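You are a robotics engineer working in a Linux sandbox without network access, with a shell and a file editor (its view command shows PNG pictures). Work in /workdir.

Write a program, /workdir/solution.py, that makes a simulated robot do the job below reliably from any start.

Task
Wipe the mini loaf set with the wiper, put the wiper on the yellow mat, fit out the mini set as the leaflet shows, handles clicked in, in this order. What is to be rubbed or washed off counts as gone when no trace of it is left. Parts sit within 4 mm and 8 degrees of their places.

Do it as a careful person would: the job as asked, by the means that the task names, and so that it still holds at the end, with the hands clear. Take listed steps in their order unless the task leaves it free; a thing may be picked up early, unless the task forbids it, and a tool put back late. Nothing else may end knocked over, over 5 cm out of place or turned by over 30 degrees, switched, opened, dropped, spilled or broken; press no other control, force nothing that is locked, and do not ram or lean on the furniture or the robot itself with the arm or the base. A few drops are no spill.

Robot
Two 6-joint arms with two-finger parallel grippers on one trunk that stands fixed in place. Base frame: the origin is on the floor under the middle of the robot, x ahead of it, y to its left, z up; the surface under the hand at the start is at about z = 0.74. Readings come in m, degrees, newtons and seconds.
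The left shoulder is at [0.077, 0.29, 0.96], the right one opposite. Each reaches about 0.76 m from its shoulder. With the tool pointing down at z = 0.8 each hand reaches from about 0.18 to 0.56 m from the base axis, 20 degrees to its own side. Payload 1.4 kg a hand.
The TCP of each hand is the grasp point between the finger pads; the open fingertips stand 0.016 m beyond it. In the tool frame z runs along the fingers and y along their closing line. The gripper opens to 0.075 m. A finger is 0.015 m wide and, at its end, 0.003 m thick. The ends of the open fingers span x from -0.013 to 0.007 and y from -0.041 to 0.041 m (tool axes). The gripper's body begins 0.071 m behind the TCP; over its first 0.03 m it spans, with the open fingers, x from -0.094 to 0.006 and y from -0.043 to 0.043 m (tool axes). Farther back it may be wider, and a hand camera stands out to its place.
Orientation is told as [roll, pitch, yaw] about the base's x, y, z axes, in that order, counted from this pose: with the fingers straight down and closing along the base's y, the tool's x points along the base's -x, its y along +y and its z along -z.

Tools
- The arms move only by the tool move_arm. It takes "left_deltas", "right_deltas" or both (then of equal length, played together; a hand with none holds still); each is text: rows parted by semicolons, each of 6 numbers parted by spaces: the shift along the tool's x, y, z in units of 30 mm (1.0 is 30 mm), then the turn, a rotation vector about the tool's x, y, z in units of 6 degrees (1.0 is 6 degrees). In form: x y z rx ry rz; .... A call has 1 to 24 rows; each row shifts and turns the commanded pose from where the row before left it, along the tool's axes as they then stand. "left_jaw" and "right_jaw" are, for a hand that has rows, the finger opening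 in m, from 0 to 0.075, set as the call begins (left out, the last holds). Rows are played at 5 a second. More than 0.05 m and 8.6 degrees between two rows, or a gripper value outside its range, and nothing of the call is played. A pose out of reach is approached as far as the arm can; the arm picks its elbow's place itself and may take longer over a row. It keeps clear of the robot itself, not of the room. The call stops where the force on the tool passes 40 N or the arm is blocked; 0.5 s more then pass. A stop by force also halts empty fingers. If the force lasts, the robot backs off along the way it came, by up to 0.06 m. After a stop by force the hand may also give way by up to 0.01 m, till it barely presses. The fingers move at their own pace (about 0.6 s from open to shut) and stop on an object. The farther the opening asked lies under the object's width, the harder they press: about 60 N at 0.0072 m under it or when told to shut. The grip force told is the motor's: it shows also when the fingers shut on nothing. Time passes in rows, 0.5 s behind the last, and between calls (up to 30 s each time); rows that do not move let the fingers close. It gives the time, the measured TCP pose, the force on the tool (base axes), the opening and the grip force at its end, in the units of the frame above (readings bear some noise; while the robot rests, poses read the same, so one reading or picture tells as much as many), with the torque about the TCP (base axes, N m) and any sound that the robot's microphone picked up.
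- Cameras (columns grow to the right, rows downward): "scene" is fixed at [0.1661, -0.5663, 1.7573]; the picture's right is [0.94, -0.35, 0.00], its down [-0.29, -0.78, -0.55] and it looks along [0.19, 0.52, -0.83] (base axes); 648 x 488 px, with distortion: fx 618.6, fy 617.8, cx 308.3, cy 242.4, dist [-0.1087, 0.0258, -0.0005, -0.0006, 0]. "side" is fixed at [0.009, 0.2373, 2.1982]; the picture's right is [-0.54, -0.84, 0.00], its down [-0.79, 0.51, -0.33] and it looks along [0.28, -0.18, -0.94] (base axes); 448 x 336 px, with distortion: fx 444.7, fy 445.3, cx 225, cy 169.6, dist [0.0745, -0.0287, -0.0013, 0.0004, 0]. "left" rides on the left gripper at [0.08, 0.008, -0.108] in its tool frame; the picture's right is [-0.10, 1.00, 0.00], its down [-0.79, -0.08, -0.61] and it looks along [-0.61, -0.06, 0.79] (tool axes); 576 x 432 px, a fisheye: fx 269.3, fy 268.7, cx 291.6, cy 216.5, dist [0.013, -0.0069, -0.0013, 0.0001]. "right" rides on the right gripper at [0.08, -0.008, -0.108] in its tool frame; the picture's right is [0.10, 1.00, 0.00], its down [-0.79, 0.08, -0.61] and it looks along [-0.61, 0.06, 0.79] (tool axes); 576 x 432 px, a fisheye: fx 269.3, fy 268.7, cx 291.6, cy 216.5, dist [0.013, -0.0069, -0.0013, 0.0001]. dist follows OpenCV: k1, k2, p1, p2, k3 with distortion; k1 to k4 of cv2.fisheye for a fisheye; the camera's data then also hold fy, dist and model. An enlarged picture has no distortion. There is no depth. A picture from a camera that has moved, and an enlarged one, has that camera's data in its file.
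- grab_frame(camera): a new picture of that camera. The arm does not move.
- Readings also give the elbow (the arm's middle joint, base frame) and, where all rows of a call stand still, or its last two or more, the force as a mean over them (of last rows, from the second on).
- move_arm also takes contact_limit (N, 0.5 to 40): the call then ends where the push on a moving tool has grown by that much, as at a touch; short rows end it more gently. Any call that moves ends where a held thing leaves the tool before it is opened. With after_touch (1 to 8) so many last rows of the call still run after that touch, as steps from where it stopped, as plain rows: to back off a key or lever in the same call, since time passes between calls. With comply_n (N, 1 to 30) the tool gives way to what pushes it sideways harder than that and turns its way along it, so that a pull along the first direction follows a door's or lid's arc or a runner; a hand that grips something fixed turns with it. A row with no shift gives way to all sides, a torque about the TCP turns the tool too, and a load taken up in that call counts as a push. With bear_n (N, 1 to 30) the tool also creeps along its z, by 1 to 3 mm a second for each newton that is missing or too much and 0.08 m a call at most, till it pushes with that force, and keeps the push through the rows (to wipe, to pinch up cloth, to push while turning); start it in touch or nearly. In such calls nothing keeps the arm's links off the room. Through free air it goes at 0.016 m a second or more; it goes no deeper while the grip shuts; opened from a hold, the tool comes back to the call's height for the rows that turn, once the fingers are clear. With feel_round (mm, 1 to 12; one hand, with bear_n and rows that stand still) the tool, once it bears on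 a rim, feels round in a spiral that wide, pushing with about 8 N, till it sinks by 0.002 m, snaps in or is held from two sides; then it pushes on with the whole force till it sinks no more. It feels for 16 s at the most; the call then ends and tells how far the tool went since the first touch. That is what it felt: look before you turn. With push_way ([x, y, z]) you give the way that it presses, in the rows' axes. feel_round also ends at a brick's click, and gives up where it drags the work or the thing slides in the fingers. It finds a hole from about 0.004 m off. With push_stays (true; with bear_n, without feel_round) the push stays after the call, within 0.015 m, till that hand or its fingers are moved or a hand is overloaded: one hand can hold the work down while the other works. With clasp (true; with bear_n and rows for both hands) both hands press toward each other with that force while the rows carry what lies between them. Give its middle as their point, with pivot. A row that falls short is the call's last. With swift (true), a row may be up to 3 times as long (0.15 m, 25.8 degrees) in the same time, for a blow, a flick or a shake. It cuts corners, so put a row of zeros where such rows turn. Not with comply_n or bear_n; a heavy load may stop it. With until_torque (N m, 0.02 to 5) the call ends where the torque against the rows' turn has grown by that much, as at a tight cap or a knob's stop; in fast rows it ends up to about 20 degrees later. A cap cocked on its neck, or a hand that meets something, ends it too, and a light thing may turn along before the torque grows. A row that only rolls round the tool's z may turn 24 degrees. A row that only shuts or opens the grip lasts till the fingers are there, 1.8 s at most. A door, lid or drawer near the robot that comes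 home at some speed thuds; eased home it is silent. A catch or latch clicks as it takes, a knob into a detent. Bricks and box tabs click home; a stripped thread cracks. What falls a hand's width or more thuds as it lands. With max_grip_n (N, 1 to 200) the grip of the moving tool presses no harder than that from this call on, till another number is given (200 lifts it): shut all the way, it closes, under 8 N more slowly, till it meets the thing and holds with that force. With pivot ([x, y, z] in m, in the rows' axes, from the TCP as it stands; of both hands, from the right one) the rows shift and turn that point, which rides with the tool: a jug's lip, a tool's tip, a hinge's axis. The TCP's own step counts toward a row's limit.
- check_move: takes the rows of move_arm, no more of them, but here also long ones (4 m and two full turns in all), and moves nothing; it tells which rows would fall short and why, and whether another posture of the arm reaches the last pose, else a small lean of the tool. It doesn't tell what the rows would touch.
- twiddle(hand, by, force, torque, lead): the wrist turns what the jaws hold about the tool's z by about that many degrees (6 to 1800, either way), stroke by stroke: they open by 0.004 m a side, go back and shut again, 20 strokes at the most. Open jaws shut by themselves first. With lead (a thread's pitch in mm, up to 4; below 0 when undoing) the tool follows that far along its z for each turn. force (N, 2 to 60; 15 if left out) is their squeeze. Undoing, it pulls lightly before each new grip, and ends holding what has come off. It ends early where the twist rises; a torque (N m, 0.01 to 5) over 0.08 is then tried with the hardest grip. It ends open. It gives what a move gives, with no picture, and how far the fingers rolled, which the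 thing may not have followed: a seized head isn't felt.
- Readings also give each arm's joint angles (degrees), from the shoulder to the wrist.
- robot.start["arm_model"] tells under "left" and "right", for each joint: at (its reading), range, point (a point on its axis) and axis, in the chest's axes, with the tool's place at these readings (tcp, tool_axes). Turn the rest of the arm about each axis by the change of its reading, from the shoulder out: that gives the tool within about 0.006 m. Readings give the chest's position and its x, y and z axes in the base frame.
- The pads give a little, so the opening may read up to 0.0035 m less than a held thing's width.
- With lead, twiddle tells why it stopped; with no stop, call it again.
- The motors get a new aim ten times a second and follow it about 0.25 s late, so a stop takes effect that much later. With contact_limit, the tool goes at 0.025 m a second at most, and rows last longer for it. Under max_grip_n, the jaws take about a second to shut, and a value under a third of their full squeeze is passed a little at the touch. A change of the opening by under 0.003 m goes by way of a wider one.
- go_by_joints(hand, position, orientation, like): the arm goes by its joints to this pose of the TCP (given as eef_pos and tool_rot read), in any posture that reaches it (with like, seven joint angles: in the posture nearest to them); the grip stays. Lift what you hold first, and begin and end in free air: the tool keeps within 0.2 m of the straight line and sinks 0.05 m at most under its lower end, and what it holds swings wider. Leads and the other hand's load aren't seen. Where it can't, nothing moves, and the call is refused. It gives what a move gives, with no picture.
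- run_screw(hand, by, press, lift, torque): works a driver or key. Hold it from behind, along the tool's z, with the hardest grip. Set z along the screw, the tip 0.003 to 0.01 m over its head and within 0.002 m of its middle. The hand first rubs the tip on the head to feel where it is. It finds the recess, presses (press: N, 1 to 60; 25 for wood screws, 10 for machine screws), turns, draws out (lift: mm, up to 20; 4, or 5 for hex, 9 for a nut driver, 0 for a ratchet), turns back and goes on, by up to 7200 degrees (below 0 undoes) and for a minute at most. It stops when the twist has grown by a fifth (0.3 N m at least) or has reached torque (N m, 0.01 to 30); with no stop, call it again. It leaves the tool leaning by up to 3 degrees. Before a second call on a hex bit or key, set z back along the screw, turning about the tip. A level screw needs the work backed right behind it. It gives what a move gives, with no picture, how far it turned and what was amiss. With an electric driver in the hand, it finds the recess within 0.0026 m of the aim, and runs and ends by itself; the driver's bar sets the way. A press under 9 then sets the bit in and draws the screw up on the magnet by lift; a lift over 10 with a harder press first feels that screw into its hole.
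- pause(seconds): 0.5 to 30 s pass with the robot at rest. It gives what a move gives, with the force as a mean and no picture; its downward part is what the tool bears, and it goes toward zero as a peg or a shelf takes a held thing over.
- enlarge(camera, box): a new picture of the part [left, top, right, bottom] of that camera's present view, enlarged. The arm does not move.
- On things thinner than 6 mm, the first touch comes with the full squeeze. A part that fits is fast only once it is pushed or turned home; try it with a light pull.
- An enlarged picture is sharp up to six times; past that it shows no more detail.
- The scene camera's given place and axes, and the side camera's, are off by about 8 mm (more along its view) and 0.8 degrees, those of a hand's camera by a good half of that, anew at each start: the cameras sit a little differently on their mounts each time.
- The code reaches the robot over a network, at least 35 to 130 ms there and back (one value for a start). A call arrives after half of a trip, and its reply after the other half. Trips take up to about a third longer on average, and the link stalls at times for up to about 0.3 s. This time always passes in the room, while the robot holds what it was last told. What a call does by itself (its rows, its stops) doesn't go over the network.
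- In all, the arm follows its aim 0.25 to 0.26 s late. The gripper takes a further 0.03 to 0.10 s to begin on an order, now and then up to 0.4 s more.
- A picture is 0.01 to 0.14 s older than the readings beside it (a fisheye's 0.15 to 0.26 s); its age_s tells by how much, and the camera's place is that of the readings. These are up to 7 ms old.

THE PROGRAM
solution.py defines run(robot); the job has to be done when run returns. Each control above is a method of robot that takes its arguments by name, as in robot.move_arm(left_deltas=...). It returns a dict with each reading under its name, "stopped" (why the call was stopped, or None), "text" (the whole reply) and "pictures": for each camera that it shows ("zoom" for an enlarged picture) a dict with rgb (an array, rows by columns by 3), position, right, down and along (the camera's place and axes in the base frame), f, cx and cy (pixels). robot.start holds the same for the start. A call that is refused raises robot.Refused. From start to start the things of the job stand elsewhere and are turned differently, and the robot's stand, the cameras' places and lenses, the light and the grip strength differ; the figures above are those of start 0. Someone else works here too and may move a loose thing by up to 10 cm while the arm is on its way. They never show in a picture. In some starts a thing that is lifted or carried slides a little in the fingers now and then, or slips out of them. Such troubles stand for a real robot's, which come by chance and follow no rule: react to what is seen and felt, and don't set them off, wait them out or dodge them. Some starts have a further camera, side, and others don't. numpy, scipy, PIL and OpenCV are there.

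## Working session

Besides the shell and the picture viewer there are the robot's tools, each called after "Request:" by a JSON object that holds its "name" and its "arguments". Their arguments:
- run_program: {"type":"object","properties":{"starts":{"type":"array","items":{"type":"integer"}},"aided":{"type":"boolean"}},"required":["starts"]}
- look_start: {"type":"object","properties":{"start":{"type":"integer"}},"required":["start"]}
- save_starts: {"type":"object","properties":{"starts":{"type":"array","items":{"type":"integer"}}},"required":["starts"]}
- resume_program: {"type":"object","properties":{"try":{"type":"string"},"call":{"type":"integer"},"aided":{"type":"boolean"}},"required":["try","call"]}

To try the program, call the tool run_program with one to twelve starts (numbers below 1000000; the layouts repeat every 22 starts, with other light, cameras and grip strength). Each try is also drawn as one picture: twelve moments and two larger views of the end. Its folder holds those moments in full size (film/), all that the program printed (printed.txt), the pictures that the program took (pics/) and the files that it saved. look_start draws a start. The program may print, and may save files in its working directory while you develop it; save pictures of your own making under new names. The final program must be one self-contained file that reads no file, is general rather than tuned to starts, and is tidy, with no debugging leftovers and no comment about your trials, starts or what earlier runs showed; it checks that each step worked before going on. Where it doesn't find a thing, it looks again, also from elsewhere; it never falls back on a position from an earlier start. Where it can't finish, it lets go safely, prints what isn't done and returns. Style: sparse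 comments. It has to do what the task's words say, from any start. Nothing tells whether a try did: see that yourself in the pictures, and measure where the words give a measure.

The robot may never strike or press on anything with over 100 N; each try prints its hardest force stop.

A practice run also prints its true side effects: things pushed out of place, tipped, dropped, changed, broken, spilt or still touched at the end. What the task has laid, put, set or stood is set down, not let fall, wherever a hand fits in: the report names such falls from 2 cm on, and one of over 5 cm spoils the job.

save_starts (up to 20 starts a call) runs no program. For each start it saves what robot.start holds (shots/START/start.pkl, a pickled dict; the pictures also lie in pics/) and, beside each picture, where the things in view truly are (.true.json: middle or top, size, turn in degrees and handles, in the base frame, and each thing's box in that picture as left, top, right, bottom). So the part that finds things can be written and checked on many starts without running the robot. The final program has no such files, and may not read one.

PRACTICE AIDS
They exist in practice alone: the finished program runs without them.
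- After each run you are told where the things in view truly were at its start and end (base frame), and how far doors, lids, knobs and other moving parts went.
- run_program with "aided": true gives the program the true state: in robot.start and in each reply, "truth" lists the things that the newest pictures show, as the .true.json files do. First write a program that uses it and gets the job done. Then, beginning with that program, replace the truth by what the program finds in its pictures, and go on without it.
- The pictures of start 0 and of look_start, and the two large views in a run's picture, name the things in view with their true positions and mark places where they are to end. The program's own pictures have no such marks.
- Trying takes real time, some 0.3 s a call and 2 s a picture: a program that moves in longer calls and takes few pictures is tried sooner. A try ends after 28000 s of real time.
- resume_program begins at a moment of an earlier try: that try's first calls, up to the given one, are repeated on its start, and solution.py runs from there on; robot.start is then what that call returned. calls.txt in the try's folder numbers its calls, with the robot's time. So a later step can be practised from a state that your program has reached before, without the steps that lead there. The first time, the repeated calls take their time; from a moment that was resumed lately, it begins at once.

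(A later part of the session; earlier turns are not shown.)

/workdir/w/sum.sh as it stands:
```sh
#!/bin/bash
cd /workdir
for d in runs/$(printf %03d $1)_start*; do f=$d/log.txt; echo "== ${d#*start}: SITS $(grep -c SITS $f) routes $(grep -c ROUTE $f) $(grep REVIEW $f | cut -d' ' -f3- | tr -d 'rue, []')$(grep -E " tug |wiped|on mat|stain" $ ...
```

Request:
{"name": "run_program", "arguments": {"starts": [68,69,70,71,72,73,74,75,76,77,78,79]}}

```text
start 68: the program ran to its end; ended at 1017 s after 588 calls; force stops 0; side effects: none; picture: runs/033_start68/film.png
truly, at the start (base frame, m): wiper middle [0.384, -0.216, 0.751]; mini loaf set middle [0.54, 0.06, 0.772], turned -90.0 degrees; yellow mat top [0.385, -0.218, 0.744], turned -90.0 degrees; pierced false floor middle [0.344, 0.151, 0.752], turned -89.0 degrees; tin divider middle [0.522, -0.174, 0.764], turned -90.0 degrees; mini sliding lid middle [0.338, 0.292, 0.755], turned -177.0 degrees; pierced false floor middle [0.36, 0.054, 0.752], turned -100.0 degrees; tin divider middle [0.56, -0.174, 0.764], turned -90.0 degrees; mini sliding lid middle [0.457, 0.331, 0.755], turned -175.0 degrees; pierced false floor middle [0.35, -0.044, 0.752], turned 86.0 degrees; tin divider middle [0.598, -0.174, 0.764], turned -90.0 degrees; mini sliding lid middle [0.709, 0.343, 0.755], turned 80.0 degrees; carrying handle middle [0.56, -0.244, 0.778], turned -90.0 degrees; carrying handle middle [0.56, -0.286, 0.778], turned -90.0 degrees; red spacer middle [0.325, -0.565, 0.752], turned 180.0 degrees; five-hole plate middle [0.385, -0.435, 0.748], turned -65.0 degrees
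truly, at the end (base frame, m): wiper middle [0.394, -0.221, 0.758]; mini loaf set middle [0.541, 0.059, 0.772], turned -90.0 degrees; yellow mat top [0.385, -0.218, 0.744], turned -90.0 degrees; pierced false floor middle [0.542, -0.039, 0.76], turned -91.0 degrees; tin divider middle [0.541, 0.158, 0.775], turned -89.0 degrees; mini sliding lid middle [0.541, 0.058, 0.805], turned -90.0 degrees; pierced false floor middle [0.543, 0.059, 0.76], turned -91.0 degrees; tin divider middle [0.542, 0.06, 0.775], turned -91.0 degrees; mini sliding lid middle [0.54, 0.156, 0.805], turned -90.0 degrees; pierced false floor middle [0.541, 0.157, 0.76], turned 91.0 degrees; tin divider middle [0.541, -0.038, 0.775], turned -90.0 degrees; mini sliding lid middle [0.541, -0.04, 0.805], turned -90.0 degrees; carrying handle middle [0.542, -0.093, 0.798], turned -90.0 degrees; carrying handle middle [0.541, 0.211, 0.798], turned -90.0 degrees; red spacer middle [0.325, -0.565, 0.752], turned 180.0 degrees; short silver post middle [0.37, -0.625, 0.771], turned 180.0 degrees
END <function run.<locals>.<lambda> at 0x7faa37943a60>

start 69: the program ran to its end; ended at 1033 s after 576 calls; force stops 0; side effects: none; picture: runs/033_start69/film.png
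truly, at the start (base frame, m): wiper middle [0.384, -0.216, 0.751]; mini loaf set middle [0.54, 0.06, 0.772], turned -90.0 degrees; yellow mat top [0.385, -0.218, 0.744], turned -90.0 degrees; pierced false floor middle [0.352, 0.152, 0.752], turned -85.0 degrees; tin divider middle [0.522, -0.174, 0.764], turned -90.0 degrees; mini sliding lid middle [0.328, 0.311, 0.755], turned -15.0 degrees; pierced false floor middle [0.354, 0.051, 0.752], turned -88.0 degrees; tin divider middle [0.56, -0.174, 0.764], turned -90.0 degrees; mini sliding lid middle [0.458, 0.345, 0.755], turned -174.0 degrees; pierced false floor middle [0.354, -0.04, 0.752], turned -83.0 degrees; tin divider middle [0.598, -0.174, 0.764], turned -90.0 degrees; mini sliding lid middle [0.571, 0.331, 0.755], turned 177.0 degrees; carrying handle middle [0.56, -0.244, 0.778], turned -90.0 degrees; carrying handle middle [0.56, -0.286, 0.778], turned -90.0 degrees; red spacer middle [0.325, -0.565, 0.752], turned 180.0 degrees; five-hole plate middle [0.385, -0.435, 0.748], turned -65.0 degrees
truly, at the end (base frame, m): wiper middle [0.363, -0.193, 0.763]; mini loaf set middle [0.541, 0.06, 0.772], turned -90.0 degrees; yellow mat top [0.385, -0.218, 0.744], turned -90.0 degrees; pierced false floor middle [0.539, -0.038, 0.76], turned -90.0 degrees; tin divider middle [0.54, 0.159, 0.775], turned -90.0 degrees; mini sliding lid middle [0.541, 0.158, 0.805], turned -90.0 degrees; pierced false floor middle [0.544, 0.06, 0.76], turned -90.0 degrees; tin divider middle [0.543, 0.061, 0.775], turned -90.0 degrees; mini sliding lid middle [0.541, 0.06, 0.805], turned -90.0 degrees; pierced false floor middle [0.541, 0.157, 0.76], turned -90.0 degrees; tin divider middle [0.54, -0.037, 0.775],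 turned -90.0 degrees; mini sliding lid middle [0.541, -0.038, 0.805], turned -90.0 degrees; carrying handle middle [0.542, -0.092, 0.798], turned -90.0 degrees; carrying handle middle [0.541, 0.212, 0.798], turned -90.0 degrees; red spacer middle [0.325, -0.565, 0.752], turned 180.0 degrees; short silver post middle [0.37, -0.625, 0.771], turned 180.0 degrees
END <function run.<locals>.<lambda> at 0x7f025ae3fa60>

start 70: the program ran to its end; ended at 1080 s after 631 calls; force stops 0; side effects: none; picture: runs/033_start70/film.png
truly, at the start (base frame, m): wiper middle [0.384, -0.266, 0.751]; mini loaf set middle [0.54, 0.01, 0.772], turned -90.0 degrees; yellow mat top [0.385, -0.268, 0.744], turned -90.0 degrees; pierced false floor middle [0.343, 0.106, 0.752], turned -95.0 degrees; tin divider middle [0.522, -0.224, 0.764], turned -90.0 degrees; mini sliding lid middle [0.342, 0.256, 0.755], turned 174.0 degrees; pierced false floor middle [0.336, 0.023, 0.752], turned -91.0 degrees; tin divider middle [0.56, -0.224, 0.764], turned -90.0 degrees; mini sliding lid middle [0.465, 0.285, 0.755], turned 174.0 degrees; pierced false floor middle [0.352, -0.066, 0.752], turned -87.0 degrees; tin divider middle [0.598, -0.224, 0.764], turned -90.0 degrees; mini sliding lid middle [0.581, 0.284, 0.755], turned -176.0 degrees; carrying handle middle [0.56, -0.294, 0.778], turned -90.0 degrees; carrying handle middle [0.56, -0.336, 0.778], turned -90.0 degrees; five-hole plate middle [0.385, -0.485, 0.748], turned -65.0 degrees; red spacer middle [0.325, -0.615, 0.752], turned 180.0 degrees
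truly, at the end (base frame, m): wiper middle [0.382, -0.275, 0.754]; mini loaf set middle [0.542, 0.009, 0.772], turned -90.0 degrees; yellow mat top [0.385, -0.268, 0.744], turned -90.0 degrees; pierced false floor middle [0.541, -0.088, 0.76], turned -90.0 degrees; tin divider middle [0.544, 0.107, 0.775], turned -90.0 degrees; mini sliding lid middle [0.54, 0.107, 0.805], turned -90.0 degrees; pierced false floor middle [0.544, 0.009, 0.76], turned -90.0 degrees; tin divider middle [0.544, 0.009, 0.775], turned -90.0 degrees; mini sliding lid middle [0.541, 0.01, 0.805], turned -90.0 degrees; pierced false floor middle [0.544, 0.106, 0.76], turned -90.0 degrees; tin divider middle [0.542, -0.088, 0.775], turned -90.0 degrees; mini sliding lid middle [0.541, -0.088, 0.805], turned -90.0 degrees; carrying handle middle [0.541, -0.143, 0.798], turned -90.0 degrees; carrying handle middle [0.542, 0.161, 0.798], turned -90.0 degrees; red spacer middle [0.325, -0.615, 0.752], turned 180.0 degrees; five-hole plate middle [0.385, -0.485, 0.748], turned -65.0 degrees
END <function run.<locals>.<lambda> at 0x7fc67b43ba60>

start 71: the program ran to its end; ended at 1027 s after 563 calls; force stops 0; side effects: none; picture: runs/033_start71/film.png
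truly, at the start (base frame, m): wiper middle [0.384, -0.266, 0.751]; mini loaf set middle [0.54, 0.01, 0.772], turned -90.0 degrees; yellow mat top [0.385, -0.268, 0.744], turned -90.0 degrees; pierced false floor middle [0.347, 0.115, 0.752], turned 89.0 degrees; tin divider middle [0.522, -0.224, 0.764], turned -90.0 degrees; mini sliding lid middle [0.343, 0.293, 0.755], turned -173.0 degrees; pierced false floor middle [0.344, 0.038, 0.752], turned -90.0 degrees; tin divider middle [0.56, -0.224, 0.764], turned -90.0 degrees; mini sliding lid middle [0.458, 0.302, 0.755], turned -175.0 degrees; pierced false floor middle [0.357, -0.106, 0.754], turned 58.0 degrees; tin divider middle [0.598, -0.224, 0.764], turned -90.0 degrees; mini sliding lid middle [0.65, 0.269, 0.755], turned 73.0 degrees; carrying handle middle [0.56, -0.294, 0.778], turned -90.0 degrees; carrying handle middle [0.56, -0.336, 0.778], turned -90.0 degrees; five-hole plate middle [0.385, -0.485, 0.748], turned -65.0 degrees; red spacer middle [0.325, -0.615, 0.752], turned 180.0 degrees
truly, at the end (base frame, m): wiper middle [0.395, -0.246, 0.754]; mini loaf set middle [0.541, 0.008, 0.772], turned -90.0 degrees; yellow mat top [0.385, -0.268, 0.744], turned -90.0 degrees; pierced false floor middle [0.543, -0.089, 0.76], turned 90.0 degrees; tin divider middle [0.542, 0.107, 0.775], turned -90.0 degrees; mini sliding lid middle [0.541, 0.107, 0.805], turned -90.0 degrees; pierced false floor middle [0.542, 0.008, 0.76], turned -90.0 degrees; tin divider middle [0.542, 0.009, 0.775], turned -90.0 degrees; mini sliding lid middle [0.54, 0.009, 0.805], turned -90.0 degrees; pierced false floor middle [0.543, 0.106, 0.76], turned 90.0 degrees; tin divider middle [0.543, -0.09, 0.775],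 turned -90.0 degrees; mini sliding lid middle [0.541, -0.09, 0.805], turned -90.0 degrees; carrying handle middle [0.541, -0.144, 0.798], turned -90.0 degrees; carrying handle middle [0.541, 0.16, 0.798], turned -90.0 degrees; red spacer middle [0.325, -0.615, 0.752], turned 180.0 degrees; five-hole plate middle [0.385, -0.485, 0.748], turned -65.0 degrees
END <function run.<locals>.<lambda> at 0x7fa317a3fa60>

start 72: the program ran to its end; ended at 1009 s after 586 calls; force stops 0; side effects: none; picture: runs/033_start72/film.png
truly, at the start (base frame, m): wiper middle [0.384, -0.166, 0.751]; mini loaf set middle [0.54, 0.11, 0.772], turned -90.0 degrees; yellow mat top [0.385, -0.168, 0.744], turned -90.0 degrees; pierced false floor middle [0.355, 0.211, 0.752], turned -94.0 degrees; tin divider middle [0.522, -0.124, 0.764], turned -90.0 degrees; mini sliding lid middle [0.335, 0.35, 0.755], turned 169.0 degrees; pierced false floor middle [0.362, 0.118, 0.752], turned -88.0 degrees; tin divider middle [0.56, -0.124, 0.764], turned -90.0 degrees; mini sliding lid middle [0.465, 0.389, 0.755], turned 174.0 degrees; pierced false floor middle [0.346, 0.016, 0.752], turned -92.0 degrees; tin divider middle [0.598, -0.124, 0.764], turned -90.0 degrees; mini sliding lid middle [0.574, 0.386, 0.755], turned -180.0 degrees; carrying handle middle [0.56, -0.194, 0.778], turned -90.0 degrees; carrying handle middle [0.56, -0.236, 0.778], turned -90.0 degrees; red spacer middle [0.325, -0.515, 0.752], turned 180.0 degrees; five-hole plate middle [0.385, -0.385, 0.748], turned -65.0 degrees
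truly, at the end (base frame, m): wiper middle [0.383, -0.18, 0.757]; mini loaf set middle [0.542, 0.108, 0.772], turned -90.0 degrees; yellow mat top [0.385, -0.168, 0.744], turned -90.0 degrees; pierced false floor middle [0.543, 0.01, 0.76], turned -89.0 degrees; mini sliding lid middle [0.541, 0.205, 0.805], turned -90.0 degrees; pierced false floor middle [0.541, 0.107, 0.76], turned -90.0 degrees; tin divider middle [0.541, 0.108, 0.775], turned -90.0 degrees; mini sliding lid middle [0.541, 0.107, 0.805], turned -90.0 degrees; pierced false floor middle [0.544, 0.205, 0.76], turned -89.0 degrees; tin divider middle [0.543, 0.011, 0.775], turned -90.0 degrees; mini sliding lid middle [0.541, 0.011, 0.805], turned -90.0 degrees; carrying handle middle [0.542, 0.26, 0.798], turned -90.0 degrees; carrying handle middle [0.541, -0.044, 0.798], turned -90.0 degrees; red spacer middle [0.325, -0.515, 0.752], turned 180.0 degrees; short silver post middle [0.37, -0.575, 0.771], turned 180.0 degrees; five-hole plate middle [0.385, -0.385, 0.748], turned -65.0 degrees
END <function run.<locals>.<lambda> at 0x7f10ef43ba60>

start 73: the program ran to its end; ended at 1084 s after 604 calls; force stops 0; side effects: none; picture: runs/033_start73/film.png
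truly, at the start (base frame, m): wiper middle [0.384, -0.216, 0.751]; mini loaf set middle [0.54, 0.06, 0.772], turned -90.0 degrees; yellow mat top [0.385, -0.218, 0.744], turned -90.0 degrees; pierced false floor middle [0.338, 0.139, 0.752], turned 95.0 degrees; tin divider middle [0.522, -0.174, 0.764], turned -90.0 degrees; mini sliding lid middle [0.325, 0.337, 0.755], turned 174.0 degrees; pierced false floor middle [0.35, 0.053, 0.752], turned -95.0 degrees; tin divider middle [0.56, -0.174, 0.764], turned -90.0 degrees; mini sliding lid middle [0.451, 0.324, 0.755], turned -172.0 degrees; pierced false floor middle [0.349, -0.036, 0.752], turned -90.0 degrees; tin divider middle [0.598, -0.174, 0.764], turned -90.0 degrees; mini sliding lid middle [0.588, 0.353, 0.755], turned -179.0 degrees; carrying handle middle [0.56, -0.244, 0.778], turned -90.0 degrees; carrying handle middle [0.56, -0.286, 0.778], turned -90.0 degrees; red spacer middle [0.325, -0.565, 0.752], turned 180.0 degrees; five-hole plate middle [0.385, -0.435, 0.748], turned -65.0 degrees
truly, at the end (base frame, m): wiper middle [0.383, -0.211, 0.757]; mini loaf set middle [0.541, 0.058, 0.772], turned -90.0 degrees; yellow mat top [0.385, -0.218, 0.744], turned -90.0 degrees; pierced false floor middle [0.544, -0.04, 0.76], turned 90.0 degrees; tin divider middle [0.54, 0.155, 0.775], turned -90.0 degrees; mini sliding lid middle [0.541, 0.156, 0.805], turned -90.0 degrees; pierced false floor middle [0.541, 0.058, 0.76], turned -90.0 degrees; tin divider middle [0.54, 0.059, 0.775], turned -90.0 degrees; mini sliding lid middle [0.541, 0.058, 0.805], turned -90.0 degrees; pierced false floor middle [0.541, 0.155, 0.76], turned -90.0 degrees; tin divider middle [0.544, -0.041, 0.775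], turned -90.0 degrees; mini sliding lid middle [0.541, -0.04, 0.805], turned -90.0 degrees; carrying handle middle [0.541, -0.094, 0.798], turned -90.0 degrees; carrying handle middle [0.541, 0.21, 0.798], turned -90.0 degrees; red spacer middle [0.325, -0.565, 0.752], turned 180.0 degrees; short silver post middle [0.37, -0.625, 0.771], turned 180.0 degrees
END <function run.<locals>.<lambda> at 0x7f71dda3ba60>

start 74: the program ran to its end; ended at 1005 s after 594 calls; force stops 0; side effects: none; picture: runs/033_start74/film.png
truly, at the start (base frame, m): wiper middle [0.384, -0.216, 0.751]; mini loaf set middle [0.54, 0.06, 0.772], turned -90.0 degrees; yellow mat top [0.385, -0.218, 0.744], turned -90.0 degrees; pierced false floor middle [0.344, 0.151, 0.752], turned -100.0 degrees; tin divider middle [0.522, -0.174, 0.764], turned -90.0 degrees; mini sliding lid middle [0.32, 0.308, 0.755], turned -8.0 degrees; pierced false floor middle [0.36, 0.047, 0.752], turned -88.0 degrees; tin divider middle [0.56, -0.174, 0.764], turned -90.0 degrees; mini sliding lid middle [0.433, 0.333, 0.755], turned -178.0 degrees; pierced false floor middle [0.357, -0.048, 0.752], turned -88.0 degrees; tin divider middle [0.598, -0.174, 0.764], turned -90.0 degrees; mini sliding lid middle [0.662, 0.378, 0.755], turned -79.0 degrees; carrying handle middle [0.56, -0.244, 0.778], turned -90.0 degrees; carrying handle middle [0.56, -0.286, 0.778], turned -90.0 degrees; red spacer middle [0.325, -0.565, 0.752], turned 180.0 degrees; five-hole plate middle [0.385, -0.435, 0.748], turned -65.0 degrees
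truly, at the end (base frame, m): wiper middle [0.374, -0.227, 0.758]; mini loaf set middle [0.542, 0.059, 0.772], turned -90.0 degrees; yellow mat top [0.385, -0.218, 0.744], turned -90.0 degrees; pierced false floor middle [0.54, -0.039, 0.76], turned -90.0 degrees; tin divider middle [0.542, 0.157, 0.775], turned -90.0 degrees; mini sliding lid middle [0.541, 0.156, 0.805], turned -90.0 degrees; pierced false floor middle [0.543, 0.059, 0.76], turned -91.0 degrees; tin divider middle [0.542, 0.058, 0.775], turned -91.0 degrees; mini sliding lid middle [0.541, 0.059, 0.805], turned -90.0 degrees; pierced false floor middle [0.543, 0.156, 0.76], turned -90.0 degrees; tin divider middle [0.54, -0.038, 0.775], turned -90.0 degrees; mini sliding lid middle [0.541, -0.04, 0.805], turned -90.0 degrees; carrying handle middle [0.542, -0.093, 0.798], turned -90.0 degrees; carrying handle middle [0.542, 0.211, 0.798], turned -90.0 degrees; red spacer middle [0.325, -0.565, 0.752], turned 180.0 degrees; short silver post middle [0.37, -0.625, 0.771], turned 180.0 degrees
END <function run.<locals>.<lambda> at 0x7f32e503fa60>

start 75: the program ran to its end; ended at 983 s after 575 calls; force stops 0; side effects: none; picture: runs/033_start75/film.png
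truly, at the start (base frame, m): wiper middle [0.384, -0.166, 0.751]; mini loaf set middle [0.54, 0.11, 0.772], turned -90.0 degrees; yellow mat top [0.385, -0.168, 0.744], turned -90.0 degrees; pierced false floor middle [0.36, 0.223, 0.752], turned -91.0 degrees; tin divider middle [0.522, -0.124, 0.764], turned -90.0 degrees; mini sliding lid middle [0.304, 0.361, 0.755], turned 176.0 degrees; pierced false floor middle [0.358, 0.13, 0.752], turned -95.0 degrees; tin divider middle [0.56, -0.124, 0.764], turned -90.0 degrees; mini sliding lid middle [0.424, 0.396, 0.755], turned -180.0 degrees; pierced false floor middle [0.348, -0.007, 0.754], turned 124.0 degrees; tin divider middle [0.598, -0.124, 0.764], turned -90.0 degrees; mini sliding lid middle [0.692, 0.406, 0.755], turned 109.0 degrees; carrying handle middle [0.56, -0.194, 0.778], turned -90.0 degrees; carrying handle middle [0.56, -0.236, 0.778], turned -90.0 degrees; red spacer middle [0.325, -0.515, 0.752], turned -180.0 degrees; five-hole plate middle [0.385, -0.385, 0.748], turned -65.0 degrees
truly, at the end (base frame, m): wiper middle [0.398, -0.171, 0.757]; mini loaf set middle [0.541, 0.108, 0.772], turned -90.0 degrees; yellow mat top [0.385, -0.168, 0.744], turned -90.0 degrees; pierced false floor middle [0.541, 0.107, 0.76], turned -90.0 degrees; tin divider middle [0.54, 0.205, 0.775], turned -90.0 degrees; mini sliding lid middle [0.541, 0.108, 0.805], turned -90.0 degrees; pierced false floor middle [0.539, 0.011, 0.76], turned -90.0 degrees; tin divider middle [0.541, 0.107, 0.775], turned -90.0 degrees; mini sliding lid middle [0.541, 0.206, 0.805], turned -90.0 degrees; pierced false floor middle [0.539, 0.206, 0.76], turned 90.0 degrees; tin divider middle [0.539, 0.01, 0.775],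 turned -90.0 degrees; mini sliding lid middle [0.541, 0.01, 0.805], turned -90.0 degrees; carrying handle middle [0.541, 0.26, 0.798], turned -90.0 degrees; carrying handle middle [0.542, -0.044, 0.798], turned -90.0 degrees; red spacer middle [0.325, -0.515, 0.752], turned -180.0 degrees; short silver post middle [0.37, -0.575, 0.771], turned -180.0 degrees
END <function run.<locals>.<lambda> at 0x7f97e723ba60>

start 76: the program ran to its end; ended at 1064 s after 613 calls; force stops 0; side effects: none; picture: runs/033_start76/film.png
truly, at the start (base frame, m): wiper middle [0.384, -0.216, 0.751]; mini loaf set middle [0.54, 0.06, 0.772], turned -90.0 degrees; yellow mat top [0.385, -0.218, 0.744], turned -90.0 degrees; pierced false floor middle [0.362, 0.168, 0.752], turned -87.0 degrees; tin divider middle [0.522, -0.174, 0.764], turned -90.0 degrees; mini sliding lid middle [0.33, 0.353, 0.755], turned 176.0 degrees; pierced false floor middle [0.359, 0.077, 0.752], turned -79.0 degrees; tin divider middle [0.56, -0.174, 0.764], turned -90.0 degrees; mini sliding lid middle [0.448, 0.325, 0.755], turned -174.0 degrees; pierced false floor middle [0.346, -0.026, 0.752], turned -85.0 degrees; tin divider middle [0.598, -0.174, 0.764], turned -90.0 degrees; mini sliding lid middle [0.564, 0.34, 0.755], turned -175.0 degrees; carrying handle middle [0.56, -0.244, 0.778], turned -90.0 degrees; carrying handle middle [0.56, -0.286, 0.778], turned -90.0 degrees; red spacer middle [0.325, -0.565, 0.752], turned 180.0 degrees; five-hole plate middle [0.385, -0.435, 0.748], turned -65.0 degrees
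truly, at the end (base frame, m): wiper middle [0.369, -0.246, 0.756]; mini loaf set middle [0.542, 0.058, 0.772], turned -90.0 degrees; yellow mat top [0.385, -0.218, 0.744], turned -90.0 degrees; pierced false floor middle [0.542, -0.039, 0.76], turned -90.0 degrees; tin divider middle [0.542, 0.155, 0.775], turned -90.0 degrees; mini sliding lid middle [0.54, 0.058, 0.805], turned -90.0 degrees; pierced false floor middle [0.542, 0.058, 0.76], turned -90.0 degrees; tin divider middle [0.541, 0.057, 0.775], turned -90.0 degrees; mini sliding lid middle [0.541, 0.157, 0.805], turned -90.0 degrees; pierced false floor middle [0.543, 0.155, 0.76], turned -90.0 degrees; tin divider middle [0.541, -0.038, 0.775], turned -90.0 degrees; mini sliding lid middle [0.541, -0.039, 0.805], turned -90.0 degrees; carrying handle middle [0.541, -0.094, 0.798], turned -90.0 degrees; carrying handle middle [0.542, 0.21, 0.798], turned -90.0 degrees; red spacer middle [0.325, -0.565, 0.752], turned 180.0 degrees; short silver post middle [0.37, -0.625, 0.771], turned 180.0 degrees
END <function run.<locals>.<lambda> at 0x7fdce113fa60>

start 77: the program ran to its end; ended at 978 s after 575 calls; force stops 0; side effects: none; picture: runs/033_start77/film.png
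truly, at the start (base frame, m): wiper middle [0.384, -0.116, 0.751]; mini loaf set middle [0.54, 0.16, 0.772], turned -90.0 degrees; yellow mat top [0.385, -0.118, 0.744], turned -90.0 degrees; pierced false floor middle [0.367, 0.255, 0.752], turned -92.0 degrees; tin divider middle [0.522, -0.074, 0.764], turned -90.0 degrees; mini sliding lid middle [0.316, 0.433, 0.755], turned 178.0 degrees; pierced false floor middle [0.329, 0.161, 0.752], turned 98.0 degrees; tin divider middle [0.56, -0.074, 0.764], turned -90.0 degrees; mini sliding lid middle [0.462, 0.421, 0.755], turned 178.0 degrees; pierced false floor middle [0.357, 0.044, 0.752], turned -90.0 degrees; tin divider middle [0.598, -0.074, 0.764], turned -90.0 degrees; mini sliding lid middle [0.578, 0.446, 0.755], turned 178.0 degrees; carrying handle middle [0.56, -0.144, 0.778], turned -90.0 degrees; carrying handle middle [0.56, -0.186, 0.778], turned -90.0 degrees; red spacer middle [0.325, -0.465, 0.752], turned -180.0 degrees; short silver post middle [0.37, -0.525, 0.771], turned -180.0 degrees
truly, at the end (base frame, m): wiper middle [0.392, -0.137, 0.754]; mini loaf set middle [0.541, 0.158, 0.772], turned -90.0 degrees; yellow mat top [0.385, -0.118, 0.744], turned -90.0 degrees; pierced false floor middle [0.542, 0.06, 0.76], turned -90.0 degrees; tin divider middle [0.539, 0.255, 0.775], turned -90.0 degrees; mini sliding lid middle [0.541, 0.157, 0.805], turned -90.0 degrees; pierced false floor middle [0.541, 0.157, 0.76], turned 90.0 degrees; tin divider middle [0.541, 0.157, 0.775], turned -90.0 degrees; mini sliding lid middle [0.541, 0.256, 0.805], turned -90.0 degrees; pierced false floor middle [0.54, 0.256, 0.76], turned -90.0 degrees; tin divider middle [0.541, 0.061, 0.775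], turned -90.0 degrees; mini sliding lid middle [0.541, 0.059, 0.805], turned -90.0 degrees; carrying handle middle [0.542, 0.31, 0.798], turned -90.0 degrees; carrying handle middle [0.541, 0.006, 0.798], turned -90.0 degrees; red spacer middle [0.325, -0.465, 0.752], turned -180.0 degrees; short silver post middle [0.37, -0.525, 0.771], turned -180.0 degrees
END <function run.<locals>.<lambda> at 0x7f431d33ba60>

start 78: the program ran to its end; ended at 1056 s after 588 calls; force stops 0; side effects: none; picture: runs/033_start78/film.png
truly, at the start (base frame, m): wiper middle [0.384, -0.116, 0.751]; mini loaf set middle [0.54, 0.16, 0.772], turned -90.0 degrees; yellow mat top [0.385, -0.118, 0.744], turned -90.0 degrees; pierced false floor middle [0.36, 0.242, 0.752], turned 89.0 degrees; tin divider middle [0.522, -0.074, 0.764], turned -90.0 degrees; mini sliding lid middle [0.341, 0.451, 0.755], turned 172.0 degrees; pierced false floor middle [0.365, 0.122, 0.752], turned 72.0 degrees; tin divider middle [0.56, -0.074, 0.764], turned -90.0 degrees; mini sliding lid middle [0.46, 0.429, 0.755], turned -177.0 degrees; pierced false floor middle [0.356, 0.02, 0.752], turned 95.0 degrees; tin divider middle [0.598, -0.074, 0.764], turned -90.0 degrees; mini sliding lid middle [0.64, 0.457, 0.755], turned 70.0 degrees; carrying handle middle [0.56, -0.144, 0.778], turned -90.0 degrees; carrying handle middle [0.56, -0.186, 0.778], turned -90.0 degrees; red spacer middle [0.325, -0.465, 0.752], turned -180.0 degrees; short silver post middle [0.37, -0.525, 0.771], turned -180.0 degrees
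truly, at the end (base frame, m): wiper middle [0.386, -0.11, 0.76]; mini loaf set middle [0.541, 0.158, 0.772], turned -90.0 degrees; yellow mat top [0.385, -0.118, 0.744], turned -90.0 degrees; pierced false floor middle [0.541, 0.059, 0.76], turned 90.0 degrees; tin divider middle [0.541, 0.257, 0.775], turned -90.0 degrees; mini sliding lid middle [0.541, 0.158, 0.805], turned -90.0 degrees; pierced false floor middle [0.541, 0.158, 0.76], turned 90.0 degrees; tin divider middle [0.54, 0.159, 0.775], turned -90.0 degrees; mini sliding lid middle [0.54, 0.255, 0.805], turned -90.0 degrees; pierced false floor middle [0.539, 0.255, 0.76], turned 90.0 degrees; tin divider middle [0.542, 0.059, 0.775], turned -90.0 degrees; mini sliding lid middle [0.541, 0.06, 0.805], turned -90.0 degrees; carrying handle middle [0.542, 0.31, 0.798], turned -90.0 degrees; carrying handle middle [0.541, 0.006, 0.798], turned -90.0 degrees; red spacer middle [0.325, -0.465, 0.752], turned -180.0 degrees; short silver post middle [0.37, -0.525, 0.771], turned -180.0 degrees
END <function run.<locals>.<lambda> at 0x7fbd29143a60>

start 79: the program ran to its end; ended at 1237 s after 728 calls; force stops 0; side effects: none; picture: runs/033_start79/film.png
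truly, at the start (base frame, m): wiper middle [0.384, -0.216, 0.751]; mini loaf set middle [0.54, 0.06, 0.772], turned -90.0 degrees; yellow mat top [0.385, -0.218, 0.744], turned -90.0 degrees; pierced false floor middle [0.349, 0.163, 0.752], turned -80.0 degrees; tin divider middle [0.522, -0.174, 0.764], turned -90.0 degrees; mini sliding lid middle [0.327, 0.321, 0.755], turned -177.0 degrees; pierced false floor middle [0.349, 0.074, 0.752], turned -93.0 degrees; tin divider middle [0.56, -0.174, 0.764], turned -90.0 degrees; mini sliding lid middle [0.447, 0.35, 0.755], turned -176.0 degrees; pierced false floor middle [0.358, -0.05, 0.752], turned -77.0 degrees; tin divider middle [0.598, -0.174, 0.764], turned -90.0 degrees; mini sliding lid middle [0.578, 0.345, 0.755], turned -173.0 degrees; carrying handle middle [0.56, -0.244, 0.778], turned -90.0 degrees; carrying handle middle [0.56, -0.286, 0.778], turned -90.0 degrees; red spacer middle [0.325, -0.565, 0.752], turned 180.0 degrees; five-hole plate middle [0.385, -0.435, 0.748], turned -65.0 degrees
truly, at the end (base frame, m): wiper middle [0.377, -0.2, 0.754]; mini loaf set middle [0.541, 0.06, 0.772], turned -90.0 degrees; yellow mat top [0.385, -0.218, 0.744], turned -90.0 degrees; pierced false floor middle [0.542, -0.037, 0.76], turned -90.0 degrees; tin divider middle [0.542, 0.157, 0.775], turned -90.0 degrees; mini sliding lid middle [0.541, 0.157, 0.805], turned -90.0 degrees; pierced false floor middle [0.542, 0.061, 0.76], turned -90.0 degrees; tin divider middle [0.541, 0.061, 0.775], turned -90.0 degrees; mini sliding lid middle [0.54, 0.059, 0.805], turned -90.0 degrees; pierced false floor middle [0.541, 0.157, 0.76], turned -90.0 degrees; tin divider middle [0.541, -0.039, 0.775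], turned -90.0 degrees; mini sliding lid middle [0.54, -0.038, 0.805], turned -90.0 degrees; carrying handle middle [0.541, -0.092, 0.798], turned -90.0 degrees; carrying handle middle [0.542, 0.212, 0.798], turned -90.0 degrees; red spacer middle [0.325, -0.565, 0.752], turned 180.0 degrees; short silver post middle [0.37, -0.625, 0.771], turned 180.0 degrees
END <function run.<locals>.<lambda> at 0x7f344e53fa60>
```

```bash
cd /workdir; w/sum.sh 33
```

```text
== 68: SITS 11 routes 15 REVIEWTTTTT mat 1.00 st 0.022/0 st 0.013/0 st 0.034/3 mat 1.00 tugs 27 max 6.92
== 69: SITS 11 routes 14 REVIEWTTTTT mat 1.00 st 0.007/0 st 0.008/0 st 0.015/0 mat 1.00 tugs 27 max 5.91
== 70: SITS 11 routes 15 REVIEWTTTTT mat 1.00 st 0.035/9 st 0.016/0 st 0.013/0 mat 1.00 tugs 27 max 6.38
== 71: SITS 11 routes 14 REVIEWTTTTT mat 1.00 st 0.021/0 st 0.020/0 st 0.011/0 mat 1.00 tugs 27 max 3.75
== 72: SITS 11 routes 15 REVIEWTTTTT mat 1.00 st 0.014/0 st 0.034/5 st 0.026/0 mat 1.00 tugs 27 max 4.34
203 444s RECOVERED false floor None [321.45 206.19   0.25  -0.16  -0.18  -5.09]
== 73: SITS 11 routes 15 REVIEWTTTTT mat 1.00 st 0.018/0 st 0.015/0 st 0.033/2 mat 1.00 tugs 27 max 4.08
== 74: SITS 11 routes 14 REVIEWTTTTT mat 1.00 st 0.023/0 st 0.019/0 st 0.007/0 mat 1.00 tugs 27 max 6.16
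== 75: SITS 11 routes 15 REVIEWTTTTT mat 1.00 st 0.011/0 st 0.028/0 st 0.022/0 mat 1.00 tugs 27 max 6.19
== 76: SITS 11 routes 15 REVIEWTTTTT mat 1.00 st 0.020/0 st 0.018/0 st 0.022/0 mat 1.00 tugs 37 max 9.07
== 77: SITS 11 routes 14 REVIEWTTTTT mat 1.00 st 0.013/0 st 0.013/0 st 0.019/0 mat 1.00 tugs 27 max 1.37
== 78: SITS 11 routes 15 REVIEWTTTTT mat 1.00 st 0.020/0 st 0.016/0 st 0.031/2 mat 1.00 tugs 27 max 3.
409 782s RECOVERED lid None [ 428.32  463.83    0.29   -0.21   -0.16 -101.5 ]
== 79: SITS 11 routes 18 REVIEWTTTTT mat 1.00 st 0.013/0 st 0.012/0 st 0.014/0 mat 1.00 tugs 27 max 8.85
152 355s TEXT ['stopped in row 3 (left hand): the held thing left the tool; the commanded pose is now the measured one']
152 355s SLIPPED false floor 0.0003 [369.19 -44.59 821.18]
172 402s RECOVERED false floor None [354.12 -42.25   0.04  -0.19   0.07  13.5 ]
542 968s RECOVERED lid None [377.08 350.56   0.39  -0.04  -0.25 -80.21]
```

```bash
cd /workdir; for r in 032_start57 032_start64 033_start69 033_start73 033_start70; do echo $r; grep -E "SITS (false|div)|press false|ROUTE false" runs/$r/log.txt | cut -c1-170; done | sed 's/  */ /g' | head -70; grep " tug " runs/033_start76/log.txt | sed 's/  */ /g' | cut -d' ' -f1,4- | tr '\n' ';' | cut -c1-1300
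```

```text
032_start57
140 352s ROUTE false floor left [0.1, 0.1, 0.1] direct from [350.24 156.55 740.01] 10 tip [ 0. 0. 13.] dir [ 0. -0.34 -0.94] slant 0 0 to [ 0. 98. 7.5] 0
156 378s press false floor -4 0.0 [ 0.65 -0.16 -0.17] [ 0.6 -0.1 4.7]
163 385s SITS false floor [ 2.43 -0.02 0.79 0.14 -0.45 0.2 ]
167 395s ROUTE false floor left [0.6, 0.6] direct from [351.21 68.63 740.06] -2 tip [ 0. 0. 13.] dir [ 0. -0.45 -0.89] slant 0 0 to [0. 0. 7.5] 0
184 421s press false floor -4 0.0 [ 0.14 -0.52 0.04] [1.3 1. 2.8]
191 428s SITS false floor [ 0.61 -0.22 1. 0.05 -0.35 -0.1 ]
195 438s ROUTE false floor right [3.3] direct from [361.59 -55.29 740.06] 13 tip [ 0. 0. 13.] dir [ 0. 0.54 -0.84] slant 0 3 to [ 0. -98. 7.5] 0
213 465s press false floor -4 0.0 [-1.31 0.33 3.91] [3.7 0.5 1. ]
221 477s SITS false floor [ 0.03 1.02 1.1 -0.2 -0.48 -0.24]
292 577s SITS divider [-0.78 -0.17 0.55 1.02 0.8 1. ]
327 635s SITS divider [ 1.01 1.65 0.35 0.39 -2.96 0.46]
387 714s SITS divider [ 0.27 -0.68 0.5 0.16 -4.33 -0.25]
032_start64
143 369s ROUTE false floor left [inf, 1.8, 1.8] direct from [355.96 -17.85 740.08] 2 tip [ 0. 0. 13.] dir [ 0. -0.54 -0.84] slant 0 3 to [ 0. 98. 7.5] 0
160 398s press false floor -4 0.0 [-1.51 -0.34 3.91] [-1. -0.2 1.8]
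167 405s SITS false floor [-1.38 -0.76 0.36 -0.16 -0.1 -0.1 ]
171 416s ROUTE false floor right [1.8, 1.8] direct from [ 398.01 -150.33 742.32] -72 tip [ 0. 0. 13.] dir [ 0. 0.54 -0.84] slant 0 3 to [0. 0. 7.5] 0
188 443s press false floor -4 0.0 [-1.27 0.19 3.04] [1.3 0. 2.9]
196 455s SITS false floor [-0.47 0.17 0.84 -0.43 -0.19 -0.04]
199 464s ROUTE false floor right [0.4] direct from [339.98 90.86 740. ] 3 tip [ 0. 0. 13.] dir [ 0. 0.45 -0.89] slant 0 0 to [ 0. -98. 7.5] 0
216 491s press false floor -4 0.0 [-0.7 -0.71 0.61] [1.3 0.5 3.1]
223 499s SITS false floor [-0.62 -0.44 0.47 -0.05 -0.08 -0.13]
260 562s SITS divider [ 0.95 0.77 0.36 0.06 -5.25 0.35]
293 613s SITS divider [-0.15 -1.23 0.27 0.46 0.03 0.31]
327 663s SITS divider [ 0.27 0.2 0.42 0.01 -0.37 0.1 ]
033_start69
140 351s ROUTE false floor left [0.6, 0.6, 0.6] direct from [359.26 -34.73 740.12] 7 tip [ 0. 0. 13.] dir [ 0. -0.45 -0.89] slant 0 0 to [ 0. 98. 7.5] 0
157 379s press false floor -4 0.0 [-1.22 0.63 1.07] [-1. 1. 4.8]
164 386s SITS false floor [-0.5 -0.18 0.84 0.19 -0.37 0.07]
168 395s ROUTE false floor left [1.7, 1.7] direct from [359.28 55.24 740.03] 2 tip [ 0. 0. 13.] dir [ 0. -0.54 -0.84] slant 0 0 to [0. 0. 7.5] 0
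185 421s press false floor -4 0.0 [-0.66 -0.04 0.91] [1.9 0. 3.9]
192 428s SITS false floor [-0.01 -0.46 0.68 0.1 -0.03 -0.03]
196 438s ROUTE false floor right [1.3] direct from [356.96 156.24 739.99] 5 tip [ 0. 0. 13.] dir [ 0. 0.45 -0.89] slant 0 3 to [ 0. -98. 7.5] 0
213 465s press false floor -4 0.0 [-1.12 -0.57 4.46] [1.6 0. 2.7]
221 477s SITS false floor [-0.81 0.16 1.06 0.05 -0.27 -0.52]
285 574s SITS divider [ 0.79 1.09 0.31 -0.06 -0.37 -0.13]
320 631s SITS divider [ 2.38 1.08 0.67 -0.2 -5.49 -0.04]
352 678s SITS divider [-0.95 0.32 0.69 -0.3 1.19 -0.41]
033_start73
139 352s ROUTE false floor left [0.1, 0.1, 0.1] direct from [346.8 -29.12 739.99] 0 tip [ 0. 0. 13.] dir [ 0. -0.34 -0.94] slant 0 0 to [ 0. 98. 7.5] 0
156 379s press false floor -4 0.0 [-1.19 -0.35 0.22] [ 0.6 -0.9 4.2]
163 386s SITS false floor [-0.17 -0.03 0.62 0.09 -0.22 -0.07]
167 396s ROUTE false floor left [0.2, 0.2] direct from [346.93 59.95 740.05] -5 tip [ 0. 0. 13.] dir [ 0. -0.45 -0.89] slant 0 0 to [0. 0. 7.5] 0
184 423s press false floor -4 0.0 [-0.83 -0.62 0.22] [-0.1 -0.2 2.1]
191 430s SITS false floor [-0.95 -0.79 0.51 0.05 -0.12 0.07]
195 440s ROUTE false floor right [1.2] direct from [333.9 145.68 740.03] 5 tip [ 0. 0. 13.] dir [ 0. 0.45 -0.89] slant 0 3 to [ 0. -98. 7.5] 0
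212 467s press false floor -4 0.0 [ 0.07 -0.67 3.99] [-0.2 0.9 2.5]
220 479s SITS false floor [ 1.47 0.49 0.62 -0.08 -0.22 -0.14]
286 577s SITS divider [ 0.47 -0.77 0.34 -0.08 -0.36 0.25]
321 636s SITS divider [ 1.27 1.2 0.53 -0.63 -5.69 -0.26]
354 685s SITS divider [ 0.74 -1.21 0.44 0.11 -0.65 0.11]
033_start70
140 349s ROUTE false floor left [0.2, 0.2, 0.2] direct from [352.91 -60.93 740.17] 3 tip [ 0. 0. 13.] dir [ 0. -0.45 -0.89] slant 0 0 to [ 0. 98. 7.5] 0
157 376s press false floor -4 0.0 [-0.57 -0.42 0.1 ] [0.1 0.4 2.8]
164 383s SITS false floor [ 1.24 -0.57 0.25 -0.01 -0.13 0.09]
168 392s ROUTE false floor left [1.5, 1.5] direct from [336.81 28.05 740.06] -1 tip [ 0. 0. 13.] dir [ 0. -0.54 -0.84] slant 0 0 to [0. 0. 7.5] 0
185 417s press false floor -4 0.0 [-0.61 -0.97 0.39] [ 4.6 -1.6 0.8]
192 424s SITS false floor [-0.31 -0.98 0.33 -0.03 -0.11 0.25]
196 433s ROUTE false floor right [1.2] direct from [343.27 110.52 739.91] -4 tip [ 0. 0. 13.] dir [ 0. 0.45 -0.89] slant 0 0 to [ 0. -98. 7.5] 0
213 460s press false floor -4 0.0 [-1. 0.59 0.29] [-2. -1.3 4.2]
220 468s SITS false floor [-0.07 0.19 0.73 -0.31 -0.26 -0.03]
286 563s SITS divider [ 1.28 0.35 0.14 -0.08 0.13 0.03]
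322 620s SITS divider [-0.18 -0.02 0.33 -1.09 1.24 -0.33]
356 666s SITS divider [-2.23 0.77 0.52 0.42 0.77 0.83]
50 [ 2.06 -0.2 2.09];51 [2.03 0.04 2.26];52 [2.02 1. 1.86];53 [2.7 1.12 7.85];54 [0.91 0.77 1.67];55 [2.13 1.39 9.07];57 [ 2.6 -0.32 1.57];58 [ 2.54 -0.26 0.67];59 [2.51 2.64 1.39];60 [6.19 6.27 1.43];61 [11.68 8. 1.69];62 [16.78 15.38 3.49];63 [22.75 19.72 3.8 ];64 [30.28 24.1 6.07];66 [2.27 0.94 5.86];67 [1.85 1.24 3.5 ];68 [3.76 2.26 7.85];69 [2.53 1.54 5.73];70 [2.86 1.17 5.12];98 [0.95 0.16 0.82];99 [-0.02 0.85 0.39];100 [ 0.6 -0.39 0.31];101 [ 0.82 -0.33 1.74];102 [ 1.33 -0.33 0.48];103 [ 1.03 -0.31 3.9 ];104 [ 0.66 -0.6 -0.39];105 [ 1.7 -0.31 3.35];106 [ 2.75 -0.98 5.45];118 [0.19 0.21 2. ];119 [ 2.12 -1.13 2.71];120 [0.54 0.09 2.56];121 [-0.4 -0.06 0.56];122 [-0.07 0.28 1.8 ];123 [-0.63 -0.03 0.59];124 [-1.95 0.83 -2.31];125 [-0.59 0.97 1.31];126 [0.04 0.84 2.8 ];
```

```bash
cd /workdir && ls && ls runs | tail -30 && wc -l src/*.py && cat mk
```

```text
__pycache__
dev.py
ed.py
fake.py
lg
mk
mont.py
old
pics
py
runs
shots
solution.py
src
src_pre_trace
src_run020
src_run021
src_run023
src_run032
start0
tmp
w
029_start207
030_start48
031_start208
031_start209
031_start210
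031_start218
032_start56
032_start57
032_start58
032_start59
032_start60
032_start61
032_start62
032_start63
032_start64
032_start65
032_start66
032_start67
033_start68
033_start69
033_start70
033_start71
033_start72
033_start73
033_start74
033_start75
033_start76
033_start77
033_start78
033_start79
   128 src/a_geom.py
   405 src/b_vision.py
   165 src/c_shapes.py
    90 src/d_belief.py
   237 src/e_arm.py
    74 src/f_kinds.py
   191 src/g_cell.py
   372 src/h_hands.py
   199 src/i_wipe.py
   255 src/j_job.py
    14 src/k_run.py
   166 src/z_dev.py
  2296 total
#!/bin/bash
cd /workdir
if [ "$1" = final ]; then cat src/[a-y]_*.py | grep -v '# dev$' > solution.py; else cat src/[a-z]_*.py "$@" > solution.py; fi
python3 -m py_compile solution.py && wc -l solution.py
```

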